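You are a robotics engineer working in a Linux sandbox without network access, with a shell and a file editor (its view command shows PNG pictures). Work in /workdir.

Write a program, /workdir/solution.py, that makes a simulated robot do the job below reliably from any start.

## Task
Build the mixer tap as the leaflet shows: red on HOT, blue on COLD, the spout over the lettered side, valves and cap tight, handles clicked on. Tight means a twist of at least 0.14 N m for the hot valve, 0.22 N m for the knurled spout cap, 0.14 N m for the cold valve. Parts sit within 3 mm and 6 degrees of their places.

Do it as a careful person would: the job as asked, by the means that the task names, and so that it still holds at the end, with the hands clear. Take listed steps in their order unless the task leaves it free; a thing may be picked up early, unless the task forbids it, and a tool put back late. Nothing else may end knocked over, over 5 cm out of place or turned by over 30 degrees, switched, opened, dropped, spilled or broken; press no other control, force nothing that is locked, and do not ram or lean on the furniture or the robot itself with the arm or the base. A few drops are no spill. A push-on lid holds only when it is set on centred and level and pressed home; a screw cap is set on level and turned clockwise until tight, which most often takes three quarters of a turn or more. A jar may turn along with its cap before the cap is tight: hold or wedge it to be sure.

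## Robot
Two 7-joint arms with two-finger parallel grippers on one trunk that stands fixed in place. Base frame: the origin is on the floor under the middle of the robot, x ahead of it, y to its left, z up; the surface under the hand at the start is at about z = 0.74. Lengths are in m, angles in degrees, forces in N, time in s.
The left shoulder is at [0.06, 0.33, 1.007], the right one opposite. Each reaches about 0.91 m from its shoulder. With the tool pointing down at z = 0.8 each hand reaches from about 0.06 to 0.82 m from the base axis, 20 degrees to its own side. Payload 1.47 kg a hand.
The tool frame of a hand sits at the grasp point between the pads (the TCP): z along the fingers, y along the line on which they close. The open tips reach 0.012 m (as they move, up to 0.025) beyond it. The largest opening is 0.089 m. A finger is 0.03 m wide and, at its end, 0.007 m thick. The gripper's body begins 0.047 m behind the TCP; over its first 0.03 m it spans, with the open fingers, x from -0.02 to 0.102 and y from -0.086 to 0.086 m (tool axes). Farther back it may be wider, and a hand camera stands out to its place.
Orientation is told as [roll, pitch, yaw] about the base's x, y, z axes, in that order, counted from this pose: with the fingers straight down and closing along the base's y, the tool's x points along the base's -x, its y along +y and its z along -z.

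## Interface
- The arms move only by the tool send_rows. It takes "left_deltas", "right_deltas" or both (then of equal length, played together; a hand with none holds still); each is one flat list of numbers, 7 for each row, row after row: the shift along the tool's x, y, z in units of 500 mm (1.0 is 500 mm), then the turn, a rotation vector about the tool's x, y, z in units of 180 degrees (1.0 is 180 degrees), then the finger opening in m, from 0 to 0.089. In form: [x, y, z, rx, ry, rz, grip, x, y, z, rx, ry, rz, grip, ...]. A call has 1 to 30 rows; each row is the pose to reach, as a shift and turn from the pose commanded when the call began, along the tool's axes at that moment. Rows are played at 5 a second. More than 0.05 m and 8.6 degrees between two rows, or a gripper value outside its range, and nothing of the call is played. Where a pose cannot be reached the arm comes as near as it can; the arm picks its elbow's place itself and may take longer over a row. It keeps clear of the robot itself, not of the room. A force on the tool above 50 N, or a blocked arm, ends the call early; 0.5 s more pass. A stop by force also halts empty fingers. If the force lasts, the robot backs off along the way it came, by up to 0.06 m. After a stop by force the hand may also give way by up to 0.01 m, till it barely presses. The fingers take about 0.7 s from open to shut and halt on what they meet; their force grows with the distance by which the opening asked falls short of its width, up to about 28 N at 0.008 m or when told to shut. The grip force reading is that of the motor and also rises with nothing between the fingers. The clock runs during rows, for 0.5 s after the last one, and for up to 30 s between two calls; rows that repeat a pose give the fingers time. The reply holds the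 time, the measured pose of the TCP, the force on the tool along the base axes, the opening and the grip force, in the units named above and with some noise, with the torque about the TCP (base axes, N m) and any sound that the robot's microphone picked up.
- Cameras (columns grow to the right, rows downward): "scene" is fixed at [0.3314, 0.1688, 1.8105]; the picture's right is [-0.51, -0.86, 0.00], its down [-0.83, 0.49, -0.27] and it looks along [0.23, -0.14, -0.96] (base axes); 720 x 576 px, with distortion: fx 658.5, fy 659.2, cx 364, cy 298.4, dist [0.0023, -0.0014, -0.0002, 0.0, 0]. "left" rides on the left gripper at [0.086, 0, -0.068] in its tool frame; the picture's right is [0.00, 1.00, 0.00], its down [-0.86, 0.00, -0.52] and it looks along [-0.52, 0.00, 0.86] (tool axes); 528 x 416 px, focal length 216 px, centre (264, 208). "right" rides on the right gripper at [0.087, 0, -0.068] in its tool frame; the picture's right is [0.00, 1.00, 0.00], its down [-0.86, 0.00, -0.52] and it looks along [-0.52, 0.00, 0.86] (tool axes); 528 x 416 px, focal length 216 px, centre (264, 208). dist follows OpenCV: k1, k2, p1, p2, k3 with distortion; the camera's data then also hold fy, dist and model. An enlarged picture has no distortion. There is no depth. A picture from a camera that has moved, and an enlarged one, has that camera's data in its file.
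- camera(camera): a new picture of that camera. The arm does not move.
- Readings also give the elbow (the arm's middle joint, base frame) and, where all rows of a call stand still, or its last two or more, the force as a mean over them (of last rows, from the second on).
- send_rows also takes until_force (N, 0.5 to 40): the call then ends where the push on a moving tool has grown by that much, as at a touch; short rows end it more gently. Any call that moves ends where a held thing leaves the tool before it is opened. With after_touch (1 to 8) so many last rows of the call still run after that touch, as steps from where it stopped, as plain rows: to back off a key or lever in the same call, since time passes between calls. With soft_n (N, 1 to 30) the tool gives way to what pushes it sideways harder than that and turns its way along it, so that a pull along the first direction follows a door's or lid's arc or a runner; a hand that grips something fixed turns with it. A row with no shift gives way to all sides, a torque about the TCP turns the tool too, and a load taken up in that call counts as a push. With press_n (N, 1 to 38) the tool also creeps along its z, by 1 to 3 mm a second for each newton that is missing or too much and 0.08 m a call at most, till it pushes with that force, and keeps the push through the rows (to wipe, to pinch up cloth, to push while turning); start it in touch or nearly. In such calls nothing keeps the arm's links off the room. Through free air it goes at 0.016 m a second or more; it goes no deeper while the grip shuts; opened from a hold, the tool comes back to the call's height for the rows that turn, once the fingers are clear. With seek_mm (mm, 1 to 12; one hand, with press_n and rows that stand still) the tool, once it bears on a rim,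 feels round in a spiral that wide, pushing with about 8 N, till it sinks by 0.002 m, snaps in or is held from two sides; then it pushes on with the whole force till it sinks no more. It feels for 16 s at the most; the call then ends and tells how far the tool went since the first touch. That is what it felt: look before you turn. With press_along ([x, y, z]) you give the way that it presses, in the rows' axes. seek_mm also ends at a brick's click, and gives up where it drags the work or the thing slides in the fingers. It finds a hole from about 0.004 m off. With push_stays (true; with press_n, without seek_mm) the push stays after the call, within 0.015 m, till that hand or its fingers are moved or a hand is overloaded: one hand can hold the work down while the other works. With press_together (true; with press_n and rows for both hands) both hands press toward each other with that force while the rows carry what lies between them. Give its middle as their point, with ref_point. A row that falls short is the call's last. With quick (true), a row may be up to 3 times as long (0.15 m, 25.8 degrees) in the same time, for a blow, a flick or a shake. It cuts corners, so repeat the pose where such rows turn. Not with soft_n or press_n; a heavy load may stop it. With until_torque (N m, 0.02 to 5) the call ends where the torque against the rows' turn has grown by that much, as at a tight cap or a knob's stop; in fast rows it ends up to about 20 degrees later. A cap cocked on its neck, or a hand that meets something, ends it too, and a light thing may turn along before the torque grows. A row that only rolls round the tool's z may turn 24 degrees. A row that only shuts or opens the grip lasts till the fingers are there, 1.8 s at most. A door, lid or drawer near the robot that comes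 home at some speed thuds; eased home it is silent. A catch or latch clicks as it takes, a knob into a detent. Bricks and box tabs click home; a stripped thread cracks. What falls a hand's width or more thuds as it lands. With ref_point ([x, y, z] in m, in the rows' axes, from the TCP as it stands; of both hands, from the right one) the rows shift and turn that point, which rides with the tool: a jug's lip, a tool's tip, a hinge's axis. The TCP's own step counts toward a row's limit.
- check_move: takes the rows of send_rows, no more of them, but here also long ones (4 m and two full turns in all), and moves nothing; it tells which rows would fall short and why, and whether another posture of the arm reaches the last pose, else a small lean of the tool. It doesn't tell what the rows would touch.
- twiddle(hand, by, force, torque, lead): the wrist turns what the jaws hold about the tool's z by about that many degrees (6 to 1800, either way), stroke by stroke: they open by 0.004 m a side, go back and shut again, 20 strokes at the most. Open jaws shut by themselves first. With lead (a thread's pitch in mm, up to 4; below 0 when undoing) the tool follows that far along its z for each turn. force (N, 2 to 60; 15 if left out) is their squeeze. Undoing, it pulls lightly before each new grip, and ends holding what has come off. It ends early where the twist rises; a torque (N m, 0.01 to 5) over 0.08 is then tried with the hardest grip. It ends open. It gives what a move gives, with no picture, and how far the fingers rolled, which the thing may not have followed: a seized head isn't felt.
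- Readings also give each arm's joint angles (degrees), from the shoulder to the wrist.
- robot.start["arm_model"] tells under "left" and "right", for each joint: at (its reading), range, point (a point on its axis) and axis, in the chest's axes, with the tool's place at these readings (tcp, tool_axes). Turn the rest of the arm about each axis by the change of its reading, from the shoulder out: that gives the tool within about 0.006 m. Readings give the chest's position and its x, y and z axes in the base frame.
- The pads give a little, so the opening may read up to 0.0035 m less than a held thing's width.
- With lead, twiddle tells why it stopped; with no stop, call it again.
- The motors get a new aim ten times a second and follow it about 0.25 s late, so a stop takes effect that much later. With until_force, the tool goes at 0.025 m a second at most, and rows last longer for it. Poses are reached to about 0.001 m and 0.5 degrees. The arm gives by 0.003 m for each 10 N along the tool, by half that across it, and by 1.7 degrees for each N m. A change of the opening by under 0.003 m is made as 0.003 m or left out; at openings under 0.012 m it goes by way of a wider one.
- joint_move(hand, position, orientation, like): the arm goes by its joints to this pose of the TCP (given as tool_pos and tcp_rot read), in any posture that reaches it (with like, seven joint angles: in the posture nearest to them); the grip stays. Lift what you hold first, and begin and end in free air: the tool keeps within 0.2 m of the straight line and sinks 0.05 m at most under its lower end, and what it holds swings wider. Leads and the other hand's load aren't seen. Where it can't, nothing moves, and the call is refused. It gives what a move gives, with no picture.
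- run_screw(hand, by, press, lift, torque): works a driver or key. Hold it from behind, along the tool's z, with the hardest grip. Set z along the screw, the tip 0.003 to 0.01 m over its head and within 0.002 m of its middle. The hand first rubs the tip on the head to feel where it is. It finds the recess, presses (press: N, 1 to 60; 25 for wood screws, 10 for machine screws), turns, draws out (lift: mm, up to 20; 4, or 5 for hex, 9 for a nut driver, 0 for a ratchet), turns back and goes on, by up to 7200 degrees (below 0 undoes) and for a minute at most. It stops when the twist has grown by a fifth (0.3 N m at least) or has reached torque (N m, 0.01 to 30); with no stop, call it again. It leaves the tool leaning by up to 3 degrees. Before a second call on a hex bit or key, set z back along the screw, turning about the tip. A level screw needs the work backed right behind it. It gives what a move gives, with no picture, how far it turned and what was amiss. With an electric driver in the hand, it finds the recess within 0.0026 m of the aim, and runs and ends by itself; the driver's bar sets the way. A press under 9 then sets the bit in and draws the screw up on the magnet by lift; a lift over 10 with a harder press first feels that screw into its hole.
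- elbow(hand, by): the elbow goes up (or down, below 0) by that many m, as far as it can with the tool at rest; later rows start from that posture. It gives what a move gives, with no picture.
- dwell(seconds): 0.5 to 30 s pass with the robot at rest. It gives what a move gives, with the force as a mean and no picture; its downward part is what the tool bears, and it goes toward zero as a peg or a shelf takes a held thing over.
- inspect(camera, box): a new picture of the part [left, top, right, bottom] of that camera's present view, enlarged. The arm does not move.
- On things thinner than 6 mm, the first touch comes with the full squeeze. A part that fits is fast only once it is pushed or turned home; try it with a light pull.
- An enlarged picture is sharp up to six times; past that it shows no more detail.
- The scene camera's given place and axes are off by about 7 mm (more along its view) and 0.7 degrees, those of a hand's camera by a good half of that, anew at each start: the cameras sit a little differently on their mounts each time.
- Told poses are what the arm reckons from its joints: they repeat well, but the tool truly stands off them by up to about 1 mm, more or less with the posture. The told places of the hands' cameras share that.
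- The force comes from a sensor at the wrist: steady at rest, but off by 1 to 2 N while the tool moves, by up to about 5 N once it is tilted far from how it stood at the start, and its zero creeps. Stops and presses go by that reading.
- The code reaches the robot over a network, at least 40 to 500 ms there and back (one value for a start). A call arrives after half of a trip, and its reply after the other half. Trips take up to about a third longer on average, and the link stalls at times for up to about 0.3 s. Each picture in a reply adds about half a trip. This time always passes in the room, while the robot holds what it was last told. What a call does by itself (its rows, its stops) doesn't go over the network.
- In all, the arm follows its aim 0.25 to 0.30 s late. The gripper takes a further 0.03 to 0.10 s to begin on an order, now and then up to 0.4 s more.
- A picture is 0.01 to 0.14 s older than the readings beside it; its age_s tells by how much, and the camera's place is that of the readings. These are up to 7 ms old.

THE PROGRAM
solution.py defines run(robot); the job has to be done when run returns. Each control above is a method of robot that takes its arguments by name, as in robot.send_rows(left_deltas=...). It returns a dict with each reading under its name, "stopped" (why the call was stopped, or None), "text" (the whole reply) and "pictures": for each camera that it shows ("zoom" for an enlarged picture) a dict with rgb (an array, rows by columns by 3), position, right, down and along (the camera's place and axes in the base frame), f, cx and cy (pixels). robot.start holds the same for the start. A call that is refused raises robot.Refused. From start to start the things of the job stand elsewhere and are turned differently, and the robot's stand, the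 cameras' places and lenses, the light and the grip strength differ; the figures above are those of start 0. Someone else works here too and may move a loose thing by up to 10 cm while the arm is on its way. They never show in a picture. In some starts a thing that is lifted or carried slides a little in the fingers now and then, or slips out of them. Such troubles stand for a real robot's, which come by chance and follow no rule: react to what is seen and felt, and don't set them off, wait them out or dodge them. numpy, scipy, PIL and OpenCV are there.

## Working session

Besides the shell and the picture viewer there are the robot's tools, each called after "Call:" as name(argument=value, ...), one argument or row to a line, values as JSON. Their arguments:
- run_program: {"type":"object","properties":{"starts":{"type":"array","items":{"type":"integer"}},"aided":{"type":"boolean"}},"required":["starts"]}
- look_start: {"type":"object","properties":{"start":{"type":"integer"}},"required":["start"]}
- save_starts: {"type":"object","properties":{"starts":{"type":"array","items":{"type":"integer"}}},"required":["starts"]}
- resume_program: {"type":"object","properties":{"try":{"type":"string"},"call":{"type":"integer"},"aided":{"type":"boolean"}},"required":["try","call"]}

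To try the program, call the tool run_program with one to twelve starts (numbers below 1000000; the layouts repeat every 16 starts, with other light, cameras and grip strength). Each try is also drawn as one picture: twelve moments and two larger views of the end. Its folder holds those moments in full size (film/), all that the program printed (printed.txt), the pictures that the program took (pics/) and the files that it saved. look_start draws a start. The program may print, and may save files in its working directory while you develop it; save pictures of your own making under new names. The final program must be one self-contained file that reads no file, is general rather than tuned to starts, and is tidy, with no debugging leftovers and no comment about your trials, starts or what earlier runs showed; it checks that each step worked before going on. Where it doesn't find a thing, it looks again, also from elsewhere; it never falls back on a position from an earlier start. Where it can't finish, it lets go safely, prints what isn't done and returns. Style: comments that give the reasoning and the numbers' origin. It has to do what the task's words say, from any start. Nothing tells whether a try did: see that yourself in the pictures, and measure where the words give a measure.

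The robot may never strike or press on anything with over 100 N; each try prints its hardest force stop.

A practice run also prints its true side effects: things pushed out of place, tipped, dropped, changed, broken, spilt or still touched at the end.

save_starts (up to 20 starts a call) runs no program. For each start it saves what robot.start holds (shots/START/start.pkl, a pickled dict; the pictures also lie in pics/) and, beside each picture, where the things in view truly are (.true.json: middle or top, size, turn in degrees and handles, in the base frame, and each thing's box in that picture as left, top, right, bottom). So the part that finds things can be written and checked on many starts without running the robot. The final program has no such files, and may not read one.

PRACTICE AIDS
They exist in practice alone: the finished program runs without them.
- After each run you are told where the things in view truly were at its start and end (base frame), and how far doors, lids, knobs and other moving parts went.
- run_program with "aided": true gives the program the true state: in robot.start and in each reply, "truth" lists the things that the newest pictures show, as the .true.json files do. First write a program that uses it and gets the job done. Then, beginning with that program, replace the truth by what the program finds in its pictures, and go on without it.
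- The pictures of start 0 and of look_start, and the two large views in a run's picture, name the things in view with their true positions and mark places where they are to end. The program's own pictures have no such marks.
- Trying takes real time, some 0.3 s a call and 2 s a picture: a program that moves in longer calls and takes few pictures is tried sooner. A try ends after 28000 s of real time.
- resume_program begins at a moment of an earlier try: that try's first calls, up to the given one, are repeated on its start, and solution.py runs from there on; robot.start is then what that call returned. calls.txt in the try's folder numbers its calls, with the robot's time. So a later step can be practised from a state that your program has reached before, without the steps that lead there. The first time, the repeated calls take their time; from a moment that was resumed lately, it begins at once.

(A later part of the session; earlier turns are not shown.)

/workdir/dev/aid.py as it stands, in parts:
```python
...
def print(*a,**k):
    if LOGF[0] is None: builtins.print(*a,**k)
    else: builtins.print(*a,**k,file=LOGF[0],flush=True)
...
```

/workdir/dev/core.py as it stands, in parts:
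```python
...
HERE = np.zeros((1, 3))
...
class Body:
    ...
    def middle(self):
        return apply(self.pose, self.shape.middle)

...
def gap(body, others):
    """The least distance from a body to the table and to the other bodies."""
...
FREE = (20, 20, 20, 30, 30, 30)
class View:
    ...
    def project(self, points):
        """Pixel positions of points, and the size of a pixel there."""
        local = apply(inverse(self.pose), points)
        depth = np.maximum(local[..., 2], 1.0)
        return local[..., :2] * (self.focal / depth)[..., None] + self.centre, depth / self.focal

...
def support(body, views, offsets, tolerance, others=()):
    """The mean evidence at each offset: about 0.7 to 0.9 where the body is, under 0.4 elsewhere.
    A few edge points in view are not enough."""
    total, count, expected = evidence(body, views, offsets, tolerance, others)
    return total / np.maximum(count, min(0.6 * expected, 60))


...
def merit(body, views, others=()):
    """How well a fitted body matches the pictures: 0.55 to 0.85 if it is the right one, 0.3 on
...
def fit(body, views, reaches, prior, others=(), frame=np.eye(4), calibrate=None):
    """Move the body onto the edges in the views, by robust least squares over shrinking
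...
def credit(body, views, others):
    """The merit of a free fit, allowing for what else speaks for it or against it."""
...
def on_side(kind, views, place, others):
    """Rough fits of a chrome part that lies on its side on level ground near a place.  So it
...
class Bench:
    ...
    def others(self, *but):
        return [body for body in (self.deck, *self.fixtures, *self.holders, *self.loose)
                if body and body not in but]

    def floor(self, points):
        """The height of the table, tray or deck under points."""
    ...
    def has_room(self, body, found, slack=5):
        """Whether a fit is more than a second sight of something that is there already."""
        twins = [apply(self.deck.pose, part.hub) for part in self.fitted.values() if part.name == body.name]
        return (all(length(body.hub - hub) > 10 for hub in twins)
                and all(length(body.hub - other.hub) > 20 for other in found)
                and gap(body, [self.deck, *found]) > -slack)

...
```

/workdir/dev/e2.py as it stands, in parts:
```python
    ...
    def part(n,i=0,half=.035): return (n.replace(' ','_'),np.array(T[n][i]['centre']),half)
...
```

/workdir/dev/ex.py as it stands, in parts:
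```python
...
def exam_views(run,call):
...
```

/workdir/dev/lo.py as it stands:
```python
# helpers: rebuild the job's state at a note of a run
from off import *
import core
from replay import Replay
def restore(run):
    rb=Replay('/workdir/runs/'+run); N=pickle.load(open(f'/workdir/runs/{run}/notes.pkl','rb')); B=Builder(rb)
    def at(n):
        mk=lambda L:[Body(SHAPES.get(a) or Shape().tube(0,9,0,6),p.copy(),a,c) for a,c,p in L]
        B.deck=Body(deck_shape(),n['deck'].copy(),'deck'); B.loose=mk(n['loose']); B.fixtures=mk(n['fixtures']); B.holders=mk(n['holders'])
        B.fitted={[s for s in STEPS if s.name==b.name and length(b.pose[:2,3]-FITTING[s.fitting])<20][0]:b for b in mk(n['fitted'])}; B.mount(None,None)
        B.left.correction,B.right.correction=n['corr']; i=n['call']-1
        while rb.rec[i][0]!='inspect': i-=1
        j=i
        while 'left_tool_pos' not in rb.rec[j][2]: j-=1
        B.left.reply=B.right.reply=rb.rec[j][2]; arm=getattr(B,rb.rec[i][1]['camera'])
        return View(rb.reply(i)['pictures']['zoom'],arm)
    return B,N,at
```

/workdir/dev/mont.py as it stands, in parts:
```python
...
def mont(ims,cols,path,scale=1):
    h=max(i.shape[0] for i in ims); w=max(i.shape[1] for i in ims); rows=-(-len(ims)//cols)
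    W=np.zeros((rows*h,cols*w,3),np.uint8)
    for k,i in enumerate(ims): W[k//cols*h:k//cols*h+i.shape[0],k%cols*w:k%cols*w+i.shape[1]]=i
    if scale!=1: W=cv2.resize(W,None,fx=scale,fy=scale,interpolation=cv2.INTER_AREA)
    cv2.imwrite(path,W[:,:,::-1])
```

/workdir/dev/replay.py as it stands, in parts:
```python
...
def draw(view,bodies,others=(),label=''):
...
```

Call:
run_program(
  starts=[120,121,122,123,125,127],
)

```text
start 120: the program ran to its end; ended at 1598 s after 393 calls; force stops 0; side effects: none; picture: runs/027_start120/film.png
truly, at the start (base frame, m): marble tap deck middle [0.553, 0.089, 0.794], turned 17.0 degrees; chrome base ring middle [0.53, 0.322, 0.75], turned -90.0 degrees; chrome shroud middle [0.516, 0.51, 0.762], turned 0.0 degrees; chrome base ring middle [0.53, -0.122, 0.75], turned -90.0 degrees; chrome shroud middle [0.53, -0.292, 0.762], turned -90.0 degrees; white glide ring middle [0.625, 0.412, 0.748], turned -90.0 degrees; swan neck spout middle [0.65, -0.267, 0.779], turned 0.0 degrees; hot valve middle [0.525, 0.45, 0.757], turned -47.0 degrees; hot cross handle middle [0.625, 0.322, 0.758], turned -90.0 degrees; cold valve middle [0.426, -0.145, 0.753], turned -174.0 degrees; cold cross handle middle [0.625, -0.122, 0.758], turned -90.0 degrees; knurled spout cap middle [0.625, 0.497, 0.755], turned -90.0 degrees; second tap tray middle [0.605, -0.212, 0.753], turned -90.0 degrees; first tap tray middle [0.605, 0.412, 0.747], turned -90.0 degrees
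truly, at the end (base frame, m): marble tap deck middle [0.553, 0.089, 0.794], turned 17.0 degrees; chrome base ring middle [0.53, 0.322, 0.75], turned -90.0 degrees; chrome shroud middle [0.516, 0.51, 0.762], turned 0.0 degrees; chrome base ring middle [0.53, -0.122, 0.75], turned -90.0 degrees; chrome shroud middle [0.53, -0.292, 0.762], turned -90.0 degrees; white glide ring middle [0.55, 0.103, 0.785], turned -117.0 degrees; swan neck spout middle [0.497, 0.195, 0.755], turned -134.0 degrees; hot valve middle [0.525, 0.45, 0.757], turned -47.0 degrees; hot cross handle middle [0.625, 0.322, 0.758], turned -90.0 degrees; cold valve middle [0.426, -0.145, 0.753], turned -174.0 degrees; cold cross handle middle [0.625, -0.122, 0.758], turned -90.0 degrees; knurled spout cap middle [0.625, 0.497, 0.755], turned -90.0 degrees; first tap tray middle [0.605, 0.412, 0.747], turned -90.0 degrees; second tap tray middle [0.605, -0.212, 0.753], turned -90.0 degrees
1 fitted

start 121: the program ran to its end; ended at 725 s after 309 calls; force stops 0; side effects: none; picture: runs/027_start121/film.png
truly, at the start (base frame, m): marble tap deck middle [0.581, 0.195, 0.794], turned -38.0 degrees; chrome base ring middle [0.567, 0.432, 0.75], turned -96.0 degrees; chrome shroud middle [0.553, 0.645, 0.762], turned 63.0 degrees; chrome base ring middle [0.57, -0.027, 0.75], turned -91.0 degrees; chrome shroud middle [0.569, -0.197, 0.762], turned -91.0 degrees; white glide ring middle [0.67, 0.513, 0.748], turned -96.0 degrees; swan neck spout middle [0.689, -0.173, 0.779], turned -1.0 degrees; hot valve middle [0.487, 0.452, 0.753], turned -9.0 degrees; hot cross handle middle [0.661, 0.423, 0.758], turned -96.0 degrees; cold valve middle [0.496, -0.052, 0.756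], turned 80.0 degrees; cold cross handle middle [0.665, -0.028, 0.758], turned -91.0 degrees; knurled spout cap middle [0.679, 0.597, 0.755], turned -96.0 degrees; second tap tray middle [0.645, -0.118, 0.753], turned -91.0 degrees
truly, at the end (base frame, m): marble tap deck middle [0.581, 0.195, 0.794], turned -38.0 degrees; chrome base ring middle [0.567, 0.432, 0.75], turned -96.0 degrees; chrome shroud middle [0.553, 0.645, 0.762], turned 63.0 degrees; chrome base ring middle [0.57, -0.027, 0.75], turned -91.0 degrees; chrome shroud middle [0.569, -0.197, 0.762], turned -91.0 degrees; white glide ring middle [0.59, 0.207, 0.785], turned -121.0 degrees; swan neck spout middle [0.556, 0.164, 0.825], turned -39.0 degrees; hot valve middle [0.487, 0.452, 0.753], turned -9.0 degrees; hot cross handle middle [0.662, 0.423, 0.758], turned -101.0 degrees; cold valve middle [0.495, -0.052, 0.756], turned 80.0 degrees; cold cross handle middle [0.665, -0.028, 0.758], turned -91.0 degrees; knurled spout cap middle [0.59, 0.206, 0.846], turned -148.0 degrees; first tap tray middle [0.65, 0.514, 0.747], turned -96.0 degrees
3 fitted

start 122: the program ran to its end; ended at 920 s after 338 calls; force stops 0; side effects: none; picture: runs/027_start122/film.png
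truly, at the start (base frame, m): marble tap deck middle [0.635, 0.104, 0.794], turned 8.0 degrees; chrome base ring middle [0.518, 0.312, 0.75], turned -101.0 degrees; chrome shroud middle [0.533, 0.527, 0.762], turned 1.0 degrees; chrome base ring middle [0.58, -0.122, 0.75], turned -90.0 degrees; chrome shroud middle [0.58, -0.292, 0.762], turned -90.0 degrees; white glide ring middle [0.628, 0.383, 0.748], turned -101.0 degrees; swan neck spout middle [0.7, -0.267, 0.779], turned 0.0 degrees; hot valve middle [0.515, 0.423, 0.757], turned 136.0 degrees; hot cross handle middle [0.611, 0.294, 0.758], turned -101.0 degrees; cold valve middle [0.447, -0.165, 0.753], turned -14.0 degrees; cold cross handle middle [0.675, -0.122, 0.758], turned -90.0 degrees; knurled spout cap middle [0.644, 0.466, 0.755], turned -101.0 degrees; second tap tray middle [0.655, -0.212, 0.753], turned -90.0 degrees; first tap tray middle [0.608, 0.387, 0.747], turned -101.0 degrees
truly, at the end (base frame, m): marble tap deck middle [0.635, 0.104, 0.794], turned 8.0 degrees; chrome base ring middle [0.518, 0.312, 0.75], turned -101.0 degrees; chrome shroud middle [0.533, 0.527, 0.762], turned 1.0 degrees; chrome base ring middle [0.58, -0.122, 0.75], turned -90.0 degrees; chrome shroud middle [0.58, -0.292, 0.762], turned -90.0 degrees; white glide ring middle [0.633, 0.119, 0.785], turned -124.0 degrees; swan neck spout middle [0.64, 0.064, 0.825], turned 6.0 degrees; hot valve middle [0.515, 0.423, 0.757], turned 136.0 degrees; hot cross handle middle [0.61, 0.295, 0.758], turned -102.0 degrees; cold valve middle [0.447, -0.165, 0.753], turned -14.0 degrees; cold cross handle middle [0.675, -0.122, 0.758], turned -90.0 degrees; knurled spout cap middle [0.633, 0.118, 0.846], turned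 27.0 degrees; first tap tray middle [0.608, 0.387, 0.747], turned -101.0 degrees; second tap tray middle [0.655, -0.212, 0.753], turned -90.0 degrees
3 fitted

start 123: the program ran to its end; ended at 544 s after 240 calls; force stops 0; side effects: none; picture: runs/027_start123/film.png
truly, at the start (base frame, m): marble tap deck middle [0.656, 0.234, 0.794], turned -158.0 degrees; chrome base ring middle [0.58, 0.422, 0.75], turned -90.0 degrees; chrome shroud middle [0.364, 0.474, 0.758], turned -113.0 degrees; chrome base ring middle [0.58, -0.022, 0.75], turned -90.0 degrees; chrome shroud middle [0.58, -0.192, 0.762], turned -90.0 degrees; white glide ring middle [0.675, 0.512, 0.748], turned -90.0 degrees; swan neck spout middle [0.7, -0.167, 0.779], turned 0.0 degrees; hot valve middle [0.552, 0.597, 0.757], turned 50.0 degrees; hot cross handle middle [0.675, 0.422, 0.758], turned -90.0 degrees; cold valve middle [0.451, -0.05, 0.753], turned 174.0 degrees; cold cross handle middle [0.675, -0.022, 0.758], turned -90.0 degrees; knurled spout cap middle [0.675, 0.597, 0.755], turned -90.0 degrees; second tap tray middle [0.655, -0.112, 0.753], turned -90.0 degrees
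truly, at the end (base frame, m): marble tap deck middle [0.656, 0.234, 0.794], turned -158.0 degrees; chrome base ring middle [0.58, 0.422, 0.75], turned -90.0 degrees; chrome shroud middle [0.364, 0.474, 0.758], turned -113.0 degrees; chrome base ring middle [0.58, -0.022, 0.75], turned -90.0 degrees; chrome shroud middle [0.58, -0.192, 0.762], turned -90.0 degrees; white glide ring middle [0.661, 0.22, 0.785], turned -115.0 degrees; swan neck spout middle [0.642, 0.272, 0.825], turned -160.0 degrees; hot valve middle [0.552, 0.597, 0.757], turned 50.0 degrees; hot cross handle middle [0.675, 0.422, 0.758], turned -90.0 degrees; cold valve middle [0.451, -0.05, 0.753], turned 174.0 degrees; cold cross handle middle [0.675, -0.022, 0.758], turned -90.0 degrees; knurled spout cap middle [0.662, 0.221, 0.846], turned -143.0 degrees; first tap tray middle [0.655, 0.512, 0.747], turned -90.0 degrees
3 fitted

start 125: the program ran to its end; ended at 1215 s after 350 calls; force stops 0; side effects: none; picture: runs/027_start125/film.png
truly, at the start (base frame, m): marble tap deck middle [0.594, 0.152, 0.794], turned -95.0 degrees; chrome base ring middle [0.53, 0.372, 0.75], turned -90.0 degrees; chrome shroud middle [0.395, 0.392, 0.758], turned 170.0 degrees; chrome base ring middle [0.53, -0.072, 0.75], turned -90.0 degrees; chrome shroud middle [0.53, -0.242, 0.762], turned -90.0 degrees; white glide ring middle [0.625, 0.462, 0.748], turned -90.0 degrees; swan neck spout middle [0.65, -0.217, 0.779], turned 0.0 degrees; hot valve middle [0.49, 0.557, 0.757], turned 167.0 degrees; hot cross handle middle [0.625, 0.372, 0.758], turned -90.0 degrees; cold valve middle [0.454, -0.182, 0.756], turned 69.0 degrees; cold cross handle middle [0.625, -0.072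, 0.758], turned -90.0 degrees; knurled spout cap middle [0.625, 0.547, 0.755], turned -90.0 degrees; second tap tray middle [0.605, -0.162, 0.753], turned -90.0 degrees; first tap tray middle [0.605, 0.462, 0.747], turned -90.0 degrees
truly, at the end (base frame, m): marble tap deck middle [0.594, 0.152, 0.794], turned -95.0 degrees; chrome base ring middle [0.53, 0.372, 0.75], turned -90.0 degrees; chrome shroud middle [0.395, 0.392, 0.758], turned 170.0 degrees; chrome base ring middle [0.53, -0.072, 0.75], turned -90.0 degrees; chrome shroud middle [0.53, -0.242, 0.762], turned -90.0 degrees; white glide ring middle [0.608, 0.151, 0.785], turned -126.0 degrees; swan neck spout middle [0.58, -0.16, 0.759], turned -74.0 degrees; hot valve middle [0.49, 0.557, 0.757], turned 167.0 degrees; hot cross handle middle [0.625, 0.372, 0.758], turned -90.0 degrees; cold valve middle [0.454, -0.182, 0.756], turned 69.0 degrees; cold cross handle middle [0.625, -0.071, 0.758], turned -105.0 degrees; knurled spout cap middle [0.625, 0.547, 0.755], turned -90.0 degrees; first tap tray middle [0.605, 0.462, 0.747], turned -90.0 degrees; teal t-shirt middle [0.863, -0.26, 0.772], its own corners (two of the hem, then the upper outer ends) [[0.784, -0.265, 0.741], [0.856, -0.256, 0.741], [0.912, -0.359, 0.741], [0.808, -0.183, 0.741]], the middle of its top edge [0.947, -0.283, 0.745], 21% lying open; second tap tray middle [0.605, -0.162, 0.753], turned -90.0 degrees
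1 fitted

start 127: the program ran to its end; ended at 946 s after 403 calls; force stops 0; side effects: none; picture: runs/027_start127/film.png
truly, at the start (base frame, m): marble tap deck middle [0.577, 0.058, 0.794], turned 4.0 degrees; chrome base ring middle [0.53, 0.272, 0.75], turned -90.0 degrees; chrome shroud middle [0.339, 0.294, 0.758], turned 137.0 degrees; chrome base ring middle [0.53, -0.172, 0.75], turned -90.0 degrees; chrome shroud middle [0.53, -0.342, 0.762], turned -90.0 degrees; white glide ring middle [0.625, 0.362, 0.748], turned -90.0 degrees; swan neck spout middle [0.65, -0.317, 0.779], turned 0.0 degrees; hot valve middle [0.424, 0.302, 0.753], turned -22.0 degrees; hot cross handle middle [0.625, 0.272, 0.758], turned -90.0 degrees; cold valve middle [0.504, -0.243, 0.757], turned -48.0 degrees; cold cross handle middle [0.625, -0.172, 0.758], turned -90.0 degrees; knurled spout cap middle [0.625, 0.447, 0.755], turned -90.0 degrees; second tap tray middle [0.605, -0.262, 0.753], turned -90.0 degrees
truly, at the end (base frame, m): marble tap deck middle [0.577, 0.058, 0.794], turned 4.0 degrees; chrome base ring middle [0.53, 0.272, 0.75], turned -90.0 degrees; chrome shroud middle [0.339, 0.294, 0.758], turned 137.0 degrees; chrome base ring middle [0.53, -0.172, 0.75], turned -90.0 degrees; chrome shroud middle [0.53, -0.342, 0.762], turned -90.0 degrees; white glide ring middle [0.577, 0.072, 0.785], turned -121.0 degrees; swan neck spout middle [0.579, 0.018, 0.825], turned 2.0 degrees; hot valve middle [0.424, 0.302, 0.753], turned -22.0 degrees; hot cross handle middle [0.625, 0.272, 0.758], turned -90.0 degrees; cold valve middle [0.503, -0.243, 0.757], turned -48.0 degrees; cold cross handle middle [0.625, -0.172,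 0.758], turned -90.0 degrees; knurled spout cap middle [0.576, 0.072, 0.846], turned 166.0 degrees; first tap tray middle [0.605, 0.362, 0.747], turned -90.0 degrees; second tap tray middle [0.604, -0.262, 0.753], turned -90.0 degrees; teal t-shirt middle [0.863, -0.36, 0.772], its own corners (two of the hem, then the upper outer ends) [[0.784, -0.365, 0.741], [0.856, -0.356, 0.741], [0.912, -0.459, 0.741], [0.808, -0.283, 0.741]], the middle of its top edge [0.947, -0.383, 0.745], 21% lying open
3 fitted
```

```bash
cd /workdir; for s in 120 125; do echo == $s; grep -E "^DROP|^examine|^survey|^(gl|sp|cap|Look).*\.$" runs/027_start$s/log.txt | cut -c1-220; done; for s in 121 122 123 127; do echo == $s;  grep -E "^DROP|^(gl|sp|cap|Look).*\.$" runs/027_start$s/log.txt | cut -c1-200; done
```

```text
== 120
survey #74 leaf[785,108,871] tray[604,413,740] tray[606,-211,740] peg[627,-121,747] peg[651,-211,750] peg[650,-327,755] peg[626,324,747] coll[531,-206,749] coll[530,408,749] valv[525,450,757]90 valv[428,-143,753]90 base[
DROP spout at [515.0, 225.0, 827.0]
spout on the post: forced drop.
survey #154 leaf[785,108,871] tray[604,412,740] tray[607,-212,740] peg[627,-121,747] peg[651,-211,750] peg[650,-327,755] peg[626,324,747] coll[530,408,749] coll[532,-206,749] valv[525,450,757]90 valv[427,-143,752]92 base
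examine #161 spout [530.0, 210.0, 773.0] False  0 [0.38, 0.38, 0.42] 103s
examine #168 spout [458.0, 162.0, 773.0] False  0 [0.25, 0.28, 0.38] 100s
examine #174 spout [549.0, 102.0, 773.0] False  0 [0.25, 0.26, 0.26] 115s
examine #180 spout [562.0, 242.0, 773.0] False  0 [0.34, 0.38, 0.42] 95s
examine #186 spout [210.0, 530.0, 773.0] False  0 [0.35, 0.35, 0.35] 98s
examine #193 spout [482.0, 202.0, 773.0] False  0 [0.26, 0.27, 0.43] 92s
examine #199 spout [506.0, 250.0, 773.0] False  0 [0.19, 0.23, 0.45] 90s
spout on the post: the spout is not to be seen.
survey #242 leaf[785,108,871] tray[604,416,740] tray[606,-211,740] peg[627,-121,747] peg[651,-211,750] peg[650,-327,755] peg[626,324,747] coll[530,408,749] coll[532,-207,749] valv[525,451,757]89 cap[624,499,755] shro[515
examine #250 spout [591.0, -216.0, 768.0] False  12 [0.26, 0.28, 0.28] 84s
examine #258 spout [530.0, 218.0, 773.0] False  0 [0.42, 0.42, 0.42] 83s
examine #265 spout [458.0, 162.0, 773.0] False  0 [0.29, 0.29, 0.37] 82s
examine #271 spout [549.0, 103.0, 773.0] False  0 [0.25, 0.25, 0.29] 92s
examine #277 spout [562.0, 250.0, 773.0] False  0 [0.27, 0.3, 0.44] 82s
examine #283 spout [786.0, 706.0, 773.0] False  0 [0.54, 0.55, 0.56] 91s
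examine #291 spout [858.0, -438.0, 773.0] False  0 [0.45, 0.46, 0.47] 85s
examine #299 spout [490.0, 194.0, 773.0] False  0 [0.21, 0.22, 0.4] 83s
spout on the post: the spout is not to be seen.
survey #345 leaf[785,108,871] tray[604,415,740] tray[607,-212,740] peg[627,-121,747] peg[651,-211,750] peg[650,-327,755] peg[626,324,747] coll[530,408,749] coll[531,-206,749] valv[525,450,757]89 shro[515,511,762] hand[62
examine #351 spout [458.0, 162.0, 773.0] False  0 [0.29, 0.3, 0.36] 88s
examine #357 spout [530.0, 218.0, 773.0] False  0 [0.4, 0.4, 0.43] 92s
examine #364 spout [549.0, 102.0, 773.0] False  0 [0.29, 0.3, 0.31] 105s
examine #370 spout [570.0, 242.0, 773.0] False  0 [0.35, 0.37, 0.45] 87s
examine #377 spout [482.0, 202.0, 773.0] False  0 [0.26, 0.26, 0.42] 93s
examine #383 spout [570.0, 194.0, 773.0] False  0 [0.3, 0.33, 0.43] 97s
examine #389 spout [530.0, 266.0, 777.0] False  0 [0.26, 0.27, 0.44] 89s
spout on the post: the spout is not to be seen.
spout on the post: capped.
== 125
survey #74 leaf[778,166,871] tray[605,460,740] tray[604,-163,740] peg[625,-71,747] peg[650,-161,750] peg[650,-277,755] coll[530,-157,749] coll[529,457,749] hand[625,-71,758] valv[454,-182,756]77 glid[626,462,749] spou[65
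DROP spout at [609.0, -92.0, 814.0]
spout on the post: forced drop.
survey #144 leaf[778,166,871] tray[605,461,740] tray[604,-163,740] peg[625,-71,747] peg[650,-161,750] peg[650,-277,755] coll[530,-157,749] coll[530,457,749] valv[454,-182,756]77 shro[394,394,758] shro[530,-242,762] hand[
examine #152 spout [562.0, -202.0, 768.0] False  13 [0.2, 0.2, 0.32] 94s
examine #158 spout [570.0, -142.0, 777.0] False  0 [0.25, 0.26, 0.33] 100s
examine #164 spout [562.0, -198.0, 777.0] False  0 [0.05, 0.1, 0.32] 100s
examine #172 spout [608.0, 150.0, 773.0] False  0 [0.24, 0.25, 0.26] 103s
spout on the post: the spout is not to be seen.
survey #215 leaf[778,166,871] tray[605,460,740] tray[602,-162,740] peg[625,-71,747] peg[650,-161,750] peg[650,-277,755] coll[530,-156,749] coll[531,457,749] valv[454,-182,756]78 hand[625,-71,758] valv[491,556,757]93 shro
examine #223 spout [570.0, -142.0, 777.0] False  0 [0.22, 0.28, 0.32] 95s
examine #229 spout [562.0, -198.0, 777.0] False  0 [0.06, 0.1, 0.3] 88s
examine #237 spout [608.0, 149.0, 773.0] False  0 [0.24, 0.25, 0.25] 99s
examine #245 spout [770.0, -470.0, 773.0] False  0 [0.34, 0.34, 0.36] 86s
examine #251 spout [706.0, -470.0, 773.0] False  0 [0.31, 0.31, 0.31] 83s
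spout on the post: the spout is not to be seen.
survey #299 leaf[778,166,871] tray[605,461,740] tray[604,-163,740] peg[625,-71,747] peg[650,-161,750] peg[650,-277,755] coll[530,-157,749] coll[529,457,749] valv[454,-182,756]77 hand[624,-72,758] valv[492,558,758]90 shro
examine #307 spout [562.0, -198.0, 777.0] False  0 [0.05, 0.11, 0.2] 81s
examine #313 spout [570.0, -142.0, 777.0] False  0 [0.26, 0.27, 0.32] 88s
examine #321 spout [609.0, 150.0, 773.0] False  0 [0.16, 0.16, 0.19] 92s
examine #329 spout [210.0, -470.0, 773.0] False  0 [0.32, 0.32, 0.38] 86s
examine #336 spout [738.0, -470.0, 773.0] False  0 [0.29, 0.32, 0.34] 89s
examine #342 spout [858.0, -470.0, 773.0] False  0 [0.51, 0.58, 0.58] 82s
examine #348 spout [690.0, -470.0, 773.0] False  0 [0.3, 0.3, 0.31] 88s
spout on the post: the spout is not to be seen.
spout on the post: capped.
== 121
DROP spout at [480.0, 150.0, 890.0]
spout on the post: forced drop.
DROP cap at [653.0, 479.0, 892.0]
cap on the post: forced drop.
== 122
DROP spout at [414.0, -84.0, 826.0]
spout on the post: forced drop.
DROP cap at [639.0, 311.0, 892.0]
cap on the post: forced drop.
== 123
DROP spout at [442.0, 236.0, 827.0]
spout on the post: forced drop.
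DROP cap at [661.0, 220.0, 862.0]
cap on the post: forced drop.
== 127
glide ring on the post: the fingers missed the glide ring.
glide ring on the post: the glide ring is not home.
DROP spout at [366.0, -134.0, 827.0]
spout on the post: forced drop.
DROP cap at [585.0, 147.0, 892.0]
cap on the post: forced drop.
```

```bash
cd /workdir; cat dev/ex.py dev/t26.py dev/sn.py; ls runs/027_start120 runs/027_start120/pics | head -30; sed -n 155,165p runs/027_start120/calls.txt | cut -c1-150
```

```text
# ex.py : helpers for the views of an examine note
from lo import *
def exam_views(run,call):
    rb=Replay('/workdir/runs/'+run); B,N,at=restore(run); n=[n for n in N if n['what']=='examine' and n['call']==call][0]; at(n); V=[]; i=call-1
    while len(V)<3:
        if rb.rec[i][0]=='inspect':
            j=i
            while 'left_tool_pos' not in rb.rec[j][2]: j-=1
            B.left.reply=B.right.reply=rb.rec[j][2]; V.insert(0,View(rb.reply(i)['pictures']['zoom'],getattr(B,rb.rec[i][1]['camera'])))
        i-=1
    part=Body(SHAPES[n['name']],n['after'],n['name'],n['colour']); B.loose=[b for b in B.loose if length(b.hub-part.hub)>1]
    return B,V,part
if __name__=='__main__':
    ims=[]
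    for a in sys.argv[1:]:
        run,call=a.split(':'); B,V,part=exam_views(run,int(call)); print(run,part.hub.round(),round(part.tilt),[round(merit(part,[v]),2) for v in V])
        ims+=[draw(v,[part],[B.deck]) for v in V]
    mont(ims,3,'/workdir/pics/a.png')
# t26.py RUN:call[:x,y,z] ... : examine again on recorded views, from the recorded place (or from the pose of the survey before)
from ex import *
import time
for a in sys.argv[1:]:
    run,call,*_=a.split(':'); run=run if '_' in run else '022_start'+run
    B,V,old=exam_views(run,int(call)); q=iter(V); N=pickle.load(open(f'/workdir/runs/{run}/notes.pkl','rb')); n=[n for n in N if n['what']=='examine' and n['call']==int(call)][0]
    B.look_at=lambda *a:None; B.left.view=B.right.view=lambda *a:next(q)
    part=old.at(old.pose) if not n['ok'] else Body(old.shape,shift(*(np.array(n['at'])-old.shape.middle)),*old.kind); t=time.time()
    ok=B.examine(part)
    print(a,old.name,n['ok'],'->',ok,part.middle.round() if ok else '',round(part.tilt),round(credit(part,V,B.others()),2),f'{time.time()-t:.0f}s',flush=True)
# sn.py RUN call.. RUN call.. : draw the fitted results of the notes at these calls
from lo import *
ims=[]
for a in sys.argv[1:]:
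    if not a.isdigit(): B,N,at=restore(a); continue
    ns=[n for n in N if n['call']==int(a) and n['what']!='survey']; v=at(ns[-1])
    bs=[B.deck.at(n['after']) if n['name']=='deck' else Body(SHAPES[n['name']],n['after'],n['name']) for n in ns]
    im=draw(v,bs,bs); cv2.putText(im,f"#{a} "+' '.join(n['what']+str(n['ok']) for n in ns),(4,18),0,.6,(255,255,0),2); ims.append(im)
mont(ims,min(3,len(ims)),'/workdir/pics/a.png')
runs/027_start120:
calls.txt
film
film.png
log.pkl
log.txt
notes.pkl
pics
printed.txt
solution.py

runs/027_start120/pics:
000_left.json
000_left.png
000_right.json
000_right.png
000_scene.json
000_scene.png
005_zoom.json
005_zoom.png
006_zoom.json
006_zoom.png
007_zoom.json
007_zoom.png
009_zoom.json
009_zoom.png
010_zoom.json
010_zoom.png
013_zoom.json
013_zoom.png
155 348.0 s send_rows
156 349.1 s send_rows
157 349.6 s inspect
158 353.8 s send_rows
159 354.2 s inspect
160 358.6 s send_rows
161 359.0 s inspect
162 396.2 s send_rows
163 397.3 s send_rows
164 397.7 s inspect
165 401.9 s send_rows
```

```bash
cd /workdir/dev; python3 ex.py 027_start120:161 027_start120:193 027_start125:158 027_start125:164
```

```text
027_start120 [476. 210. 773.] 0 [np.float64(0.1), np.float64(0.1), np.float64(0.05)]
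027_start120 [428. 202. 773.] 0 [np.float64(0.1), np.float64(0.09), np.float64(0.09)]
027_start125 [ 516. -142.  777.] 0 [np.float64(0.1), np.float64(0.07), np.float64(0.03)]
027_start125 [ 508. -198.  777.] 0 [np.float64(-0.0), np.float64(0.09), np.float64(0.06)]
```

View /workdir/pics/a.png

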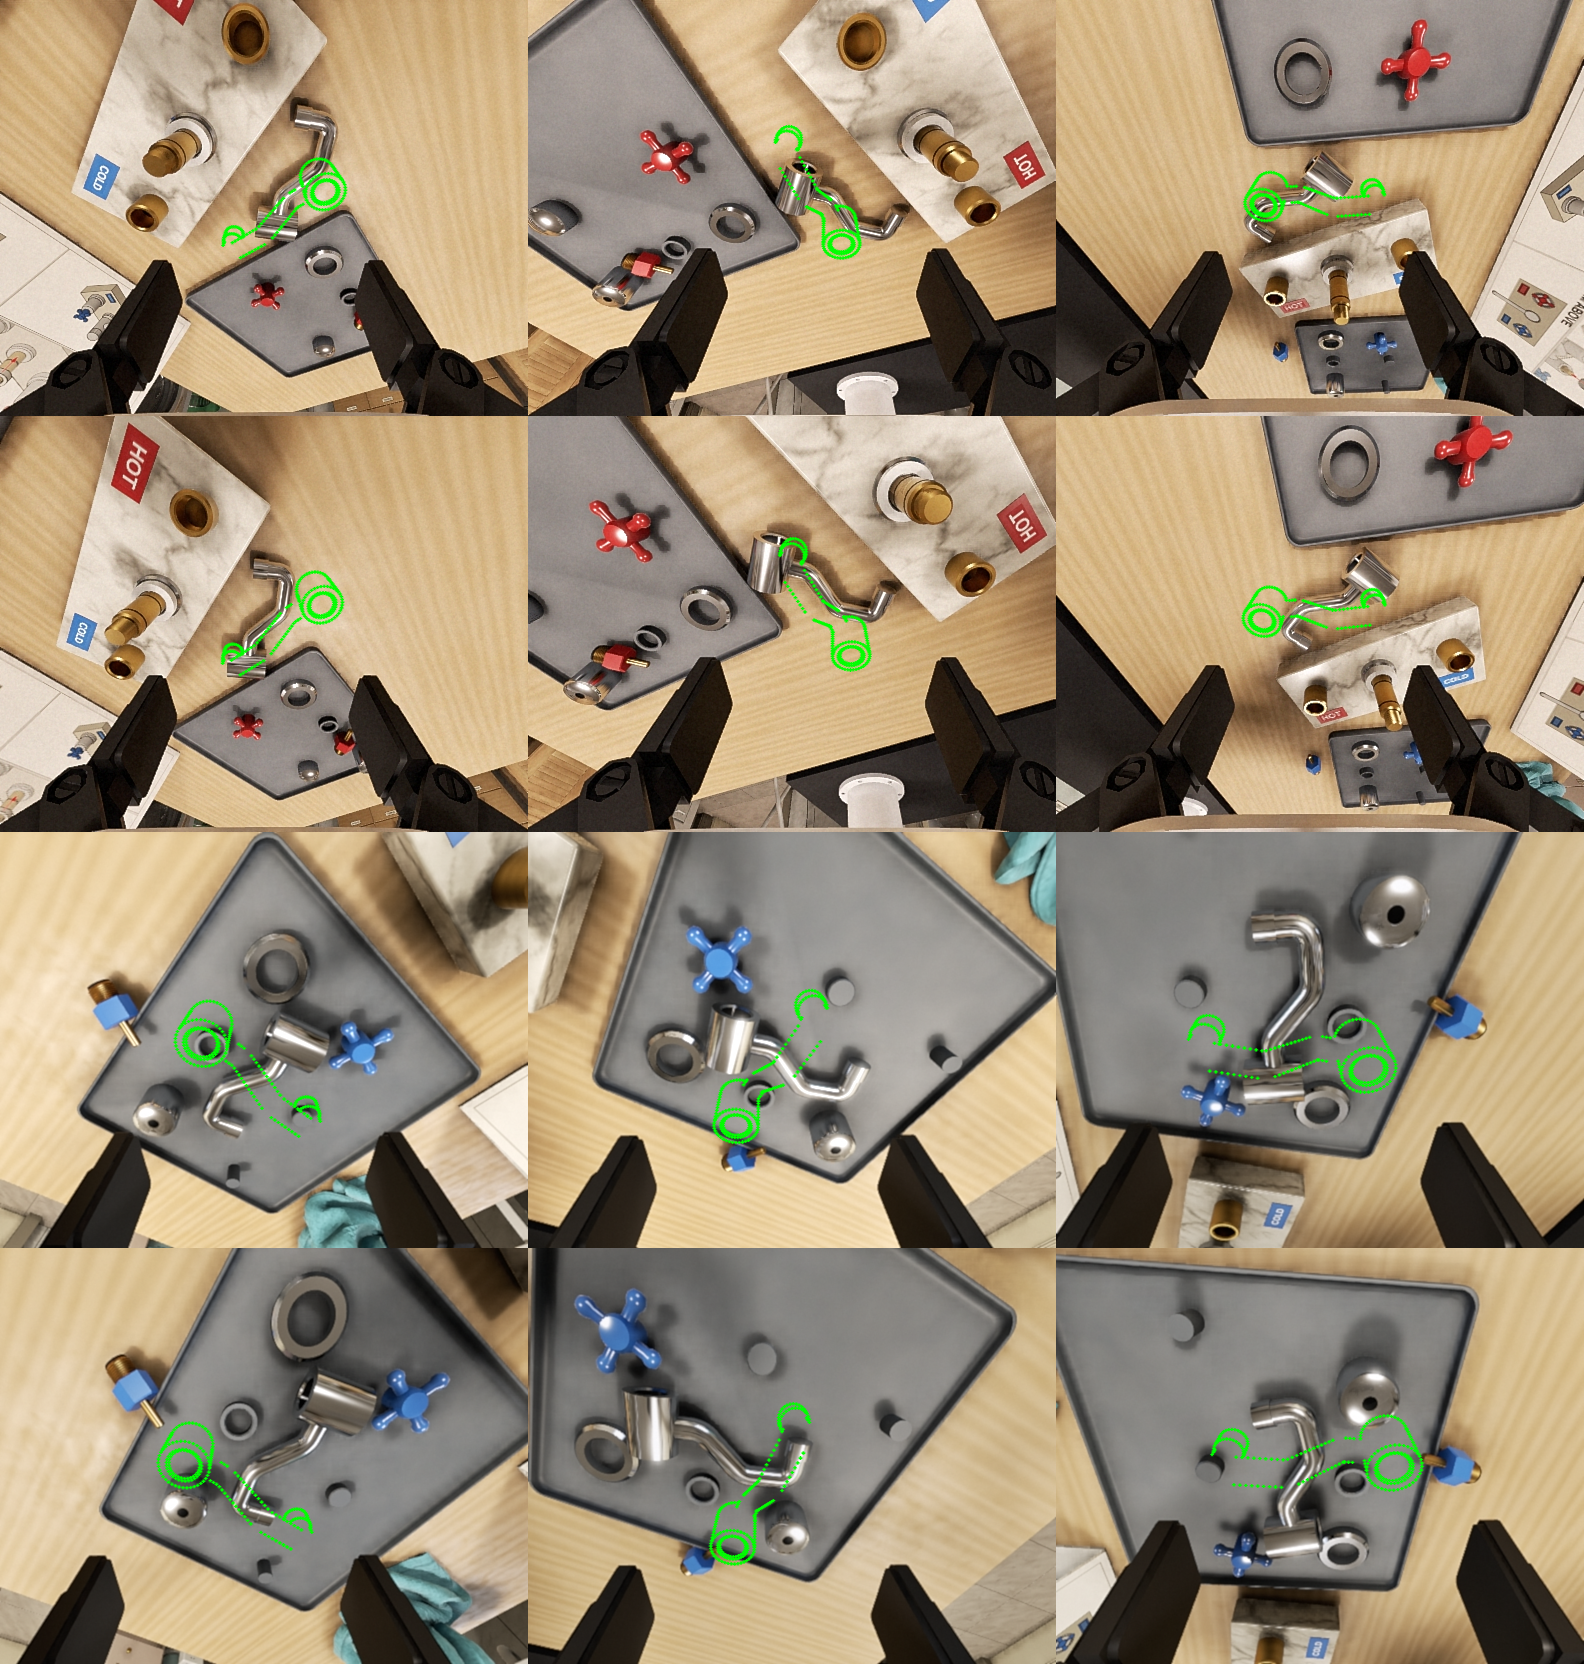

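```bash
cd /workdir/dev; cat lo.py | head -60; cat > t31.py <<'E'
# t31.py RUN:call ... : the on_side fits with their credits
from ex import *
import time
ims=[]
for a in sys.argv[1:]:
    run,call=a.split(':'); B,V,part=exam_views(run,int(call)); O=B.others(); t=time.time()
    R=on_side(part.kind,V,np.r_[part.middle[:2],B.floor(part.middle)],O)
    F=[fit(b,V,(2,1.5,1.2),FREE,O) for b in R]
    for b in F: print(a,b.middle.round(),round(b.tilt),'sup',round(support(b,V,HERE,.9,O)[0],2),'merit',round(merit(b,V,O),2),[round(float(merit(b,[v],O)),2) for v in V],'credit',round(credit(b,V,O),2),'gap',round(gap(b,O),1),B.has_room(b,B.loose))
    b=max(F,key=lambda b:credit(b,V,O)); print(round(time.time()-t))
    for v in V:
        im=draw(v,[b],O); p=v.project(b.middle)[0]; im=cv2.getRectSubPix(im,(240,190),(float(p[0]),float(p[1]))); ims.append(cv2.resize(im,None,fx=2.2,fy=2.2,interpolation=cv2.INTER_CUBIC))
mont(ims,3,'/workdir/pics/a.png')
E
python3 t31.py 027_start120:161 027_start120:193 027_start125:158 027_start125:164
```

```text
# helpers: rebuild the job's state at a note of a run
from off import *
import core
from replay import Replay
def restore(run):
    rb=Replay('/workdir/runs/'+run); N=pickle.load(open(f'/workdir/runs/{run}/notes.pkl','rb')); B=Builder(rb)
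    def at(n):
        mk=lambda L:[Body(SHAPES.get(a) or Shape().tube(0,9,0,6),p.copy(),a,c) for a,c,p in L]
        B.deck=Body(deck_shape(),n['deck'].copy(),'deck'); B.loose=mk(n['loose']); B.fixtures=mk(n['fixtures']); B.holders=mk(n['holders'])
        B.fitted={[s for s in STEPS if s.name==b.name and length(b.pose[:2,3]-FITTING[s.fitting])<20][0]:b for b in mk(n['fitted'])}; B.mount(None,None)
        B.left.correction,B.right.correction=n['corr']; i=n['call']-1
        while rb.rec[i][0]!='inspect': i-=1
        j=i
        while 'left_tool_pos' not in rb.rec[j][2]: j-=1
        B.left.reply=B.right.reply=rb.rec[j][2]; arm=getattr(B,rb.rec[i][1]['camera'])
        return View(rb.reply(i)['pictures']['zoom'],arm)
    return B,N,at
027_start120:161 [501. 194. 753.] 92 sup 0.38 merit 0.42 [0.45, 0.41, 0.39] credit 0.43 gap -4.3 True
027_start120:161 [518. 179. 754.] 89 sup 0.32 merit 0.38 [0.39, 0.43, 0.3] credit 0.08 gap -14.4 False
027_start120:161 [593. 255. 756.] 91 sup 0.22 merit 0.25 [0.2, 0.32, 0.22] credit 0.3 gap -2.2 True
027_start120:161 [591. 263. 754.] 90 sup 0.26 merit 0.31 [0.4, 0.27, 0.26] credit 0.26 gap -6.5 False
10
027_start120:193 [500. 195. 754.] 88 sup 0.4 merit 0.43 [0.45, 0.4, 0.45] credit 0.46 gap -3.8 True
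027_start120:193 [410. 125. 755.] 91 sup 0.21 merit 0.21 [0.27, 0.19, 0.16] credit 0.26 gap -2.1 True
027_start120:193 [543. 274. 756.] 97 sup 0.14 merit 0.17 [0.18, 0.25, 0.05] credit 0.13 gap -6.1 True
027_start120:193 [523. 158. 754.] 93 sup 0.26 merit 0.27 [0.34, 0.3, 0.16] credit -0.03 gap -14.6 False
11
027_start125:158 [ 585. -158.  758.] 92 sup 0.3 merit 0.33 [0.33, 0.32, 0.34] credit 0.38 gap -1.8 True
027_start125:158 [ 547. -206.  759.] 85 sup 0.21 merit 0.23 [0.11, 0.29, 0.25] credit 0.15 gap -7.5 False
027_start125:158 [ 558. -200.  759.] 87 sup 0.19 merit 0.22 [0.1, 0.24, 0.26] credit 0.08 gap -9.4 False
027_start125:158 [ 579. -110.  758.] 90 sup 0.2 merit 0.22 [0.17, 0.22, 0.26] credit 0.11 gap -8.1 False
12
027_start125:164 [ 558. -185.  757.] 92 sup 0.24 merit 0.26 [0.09, 0.34, 0.3] credit 0.01 gap -13.0 False
027_start125:164 [ 549. -209.  755.] 92 sup 0.23 merit 0.24 [0.11, 0.3, 0.26] credit 0.2 gap -5.7 False
027_start125:164 [ 554. -188.  757.] 92 sup 0.19 merit 0.21 [0.11, 0.27, 0.22] credit -0.01 gap -12.0 False
027_start125:164 [ 585. -158.  759.] 89 sup 0.29 merit 0.32 [0.3, 0.35, 0.33] credit 0.37 gap -1.8 True
11
```

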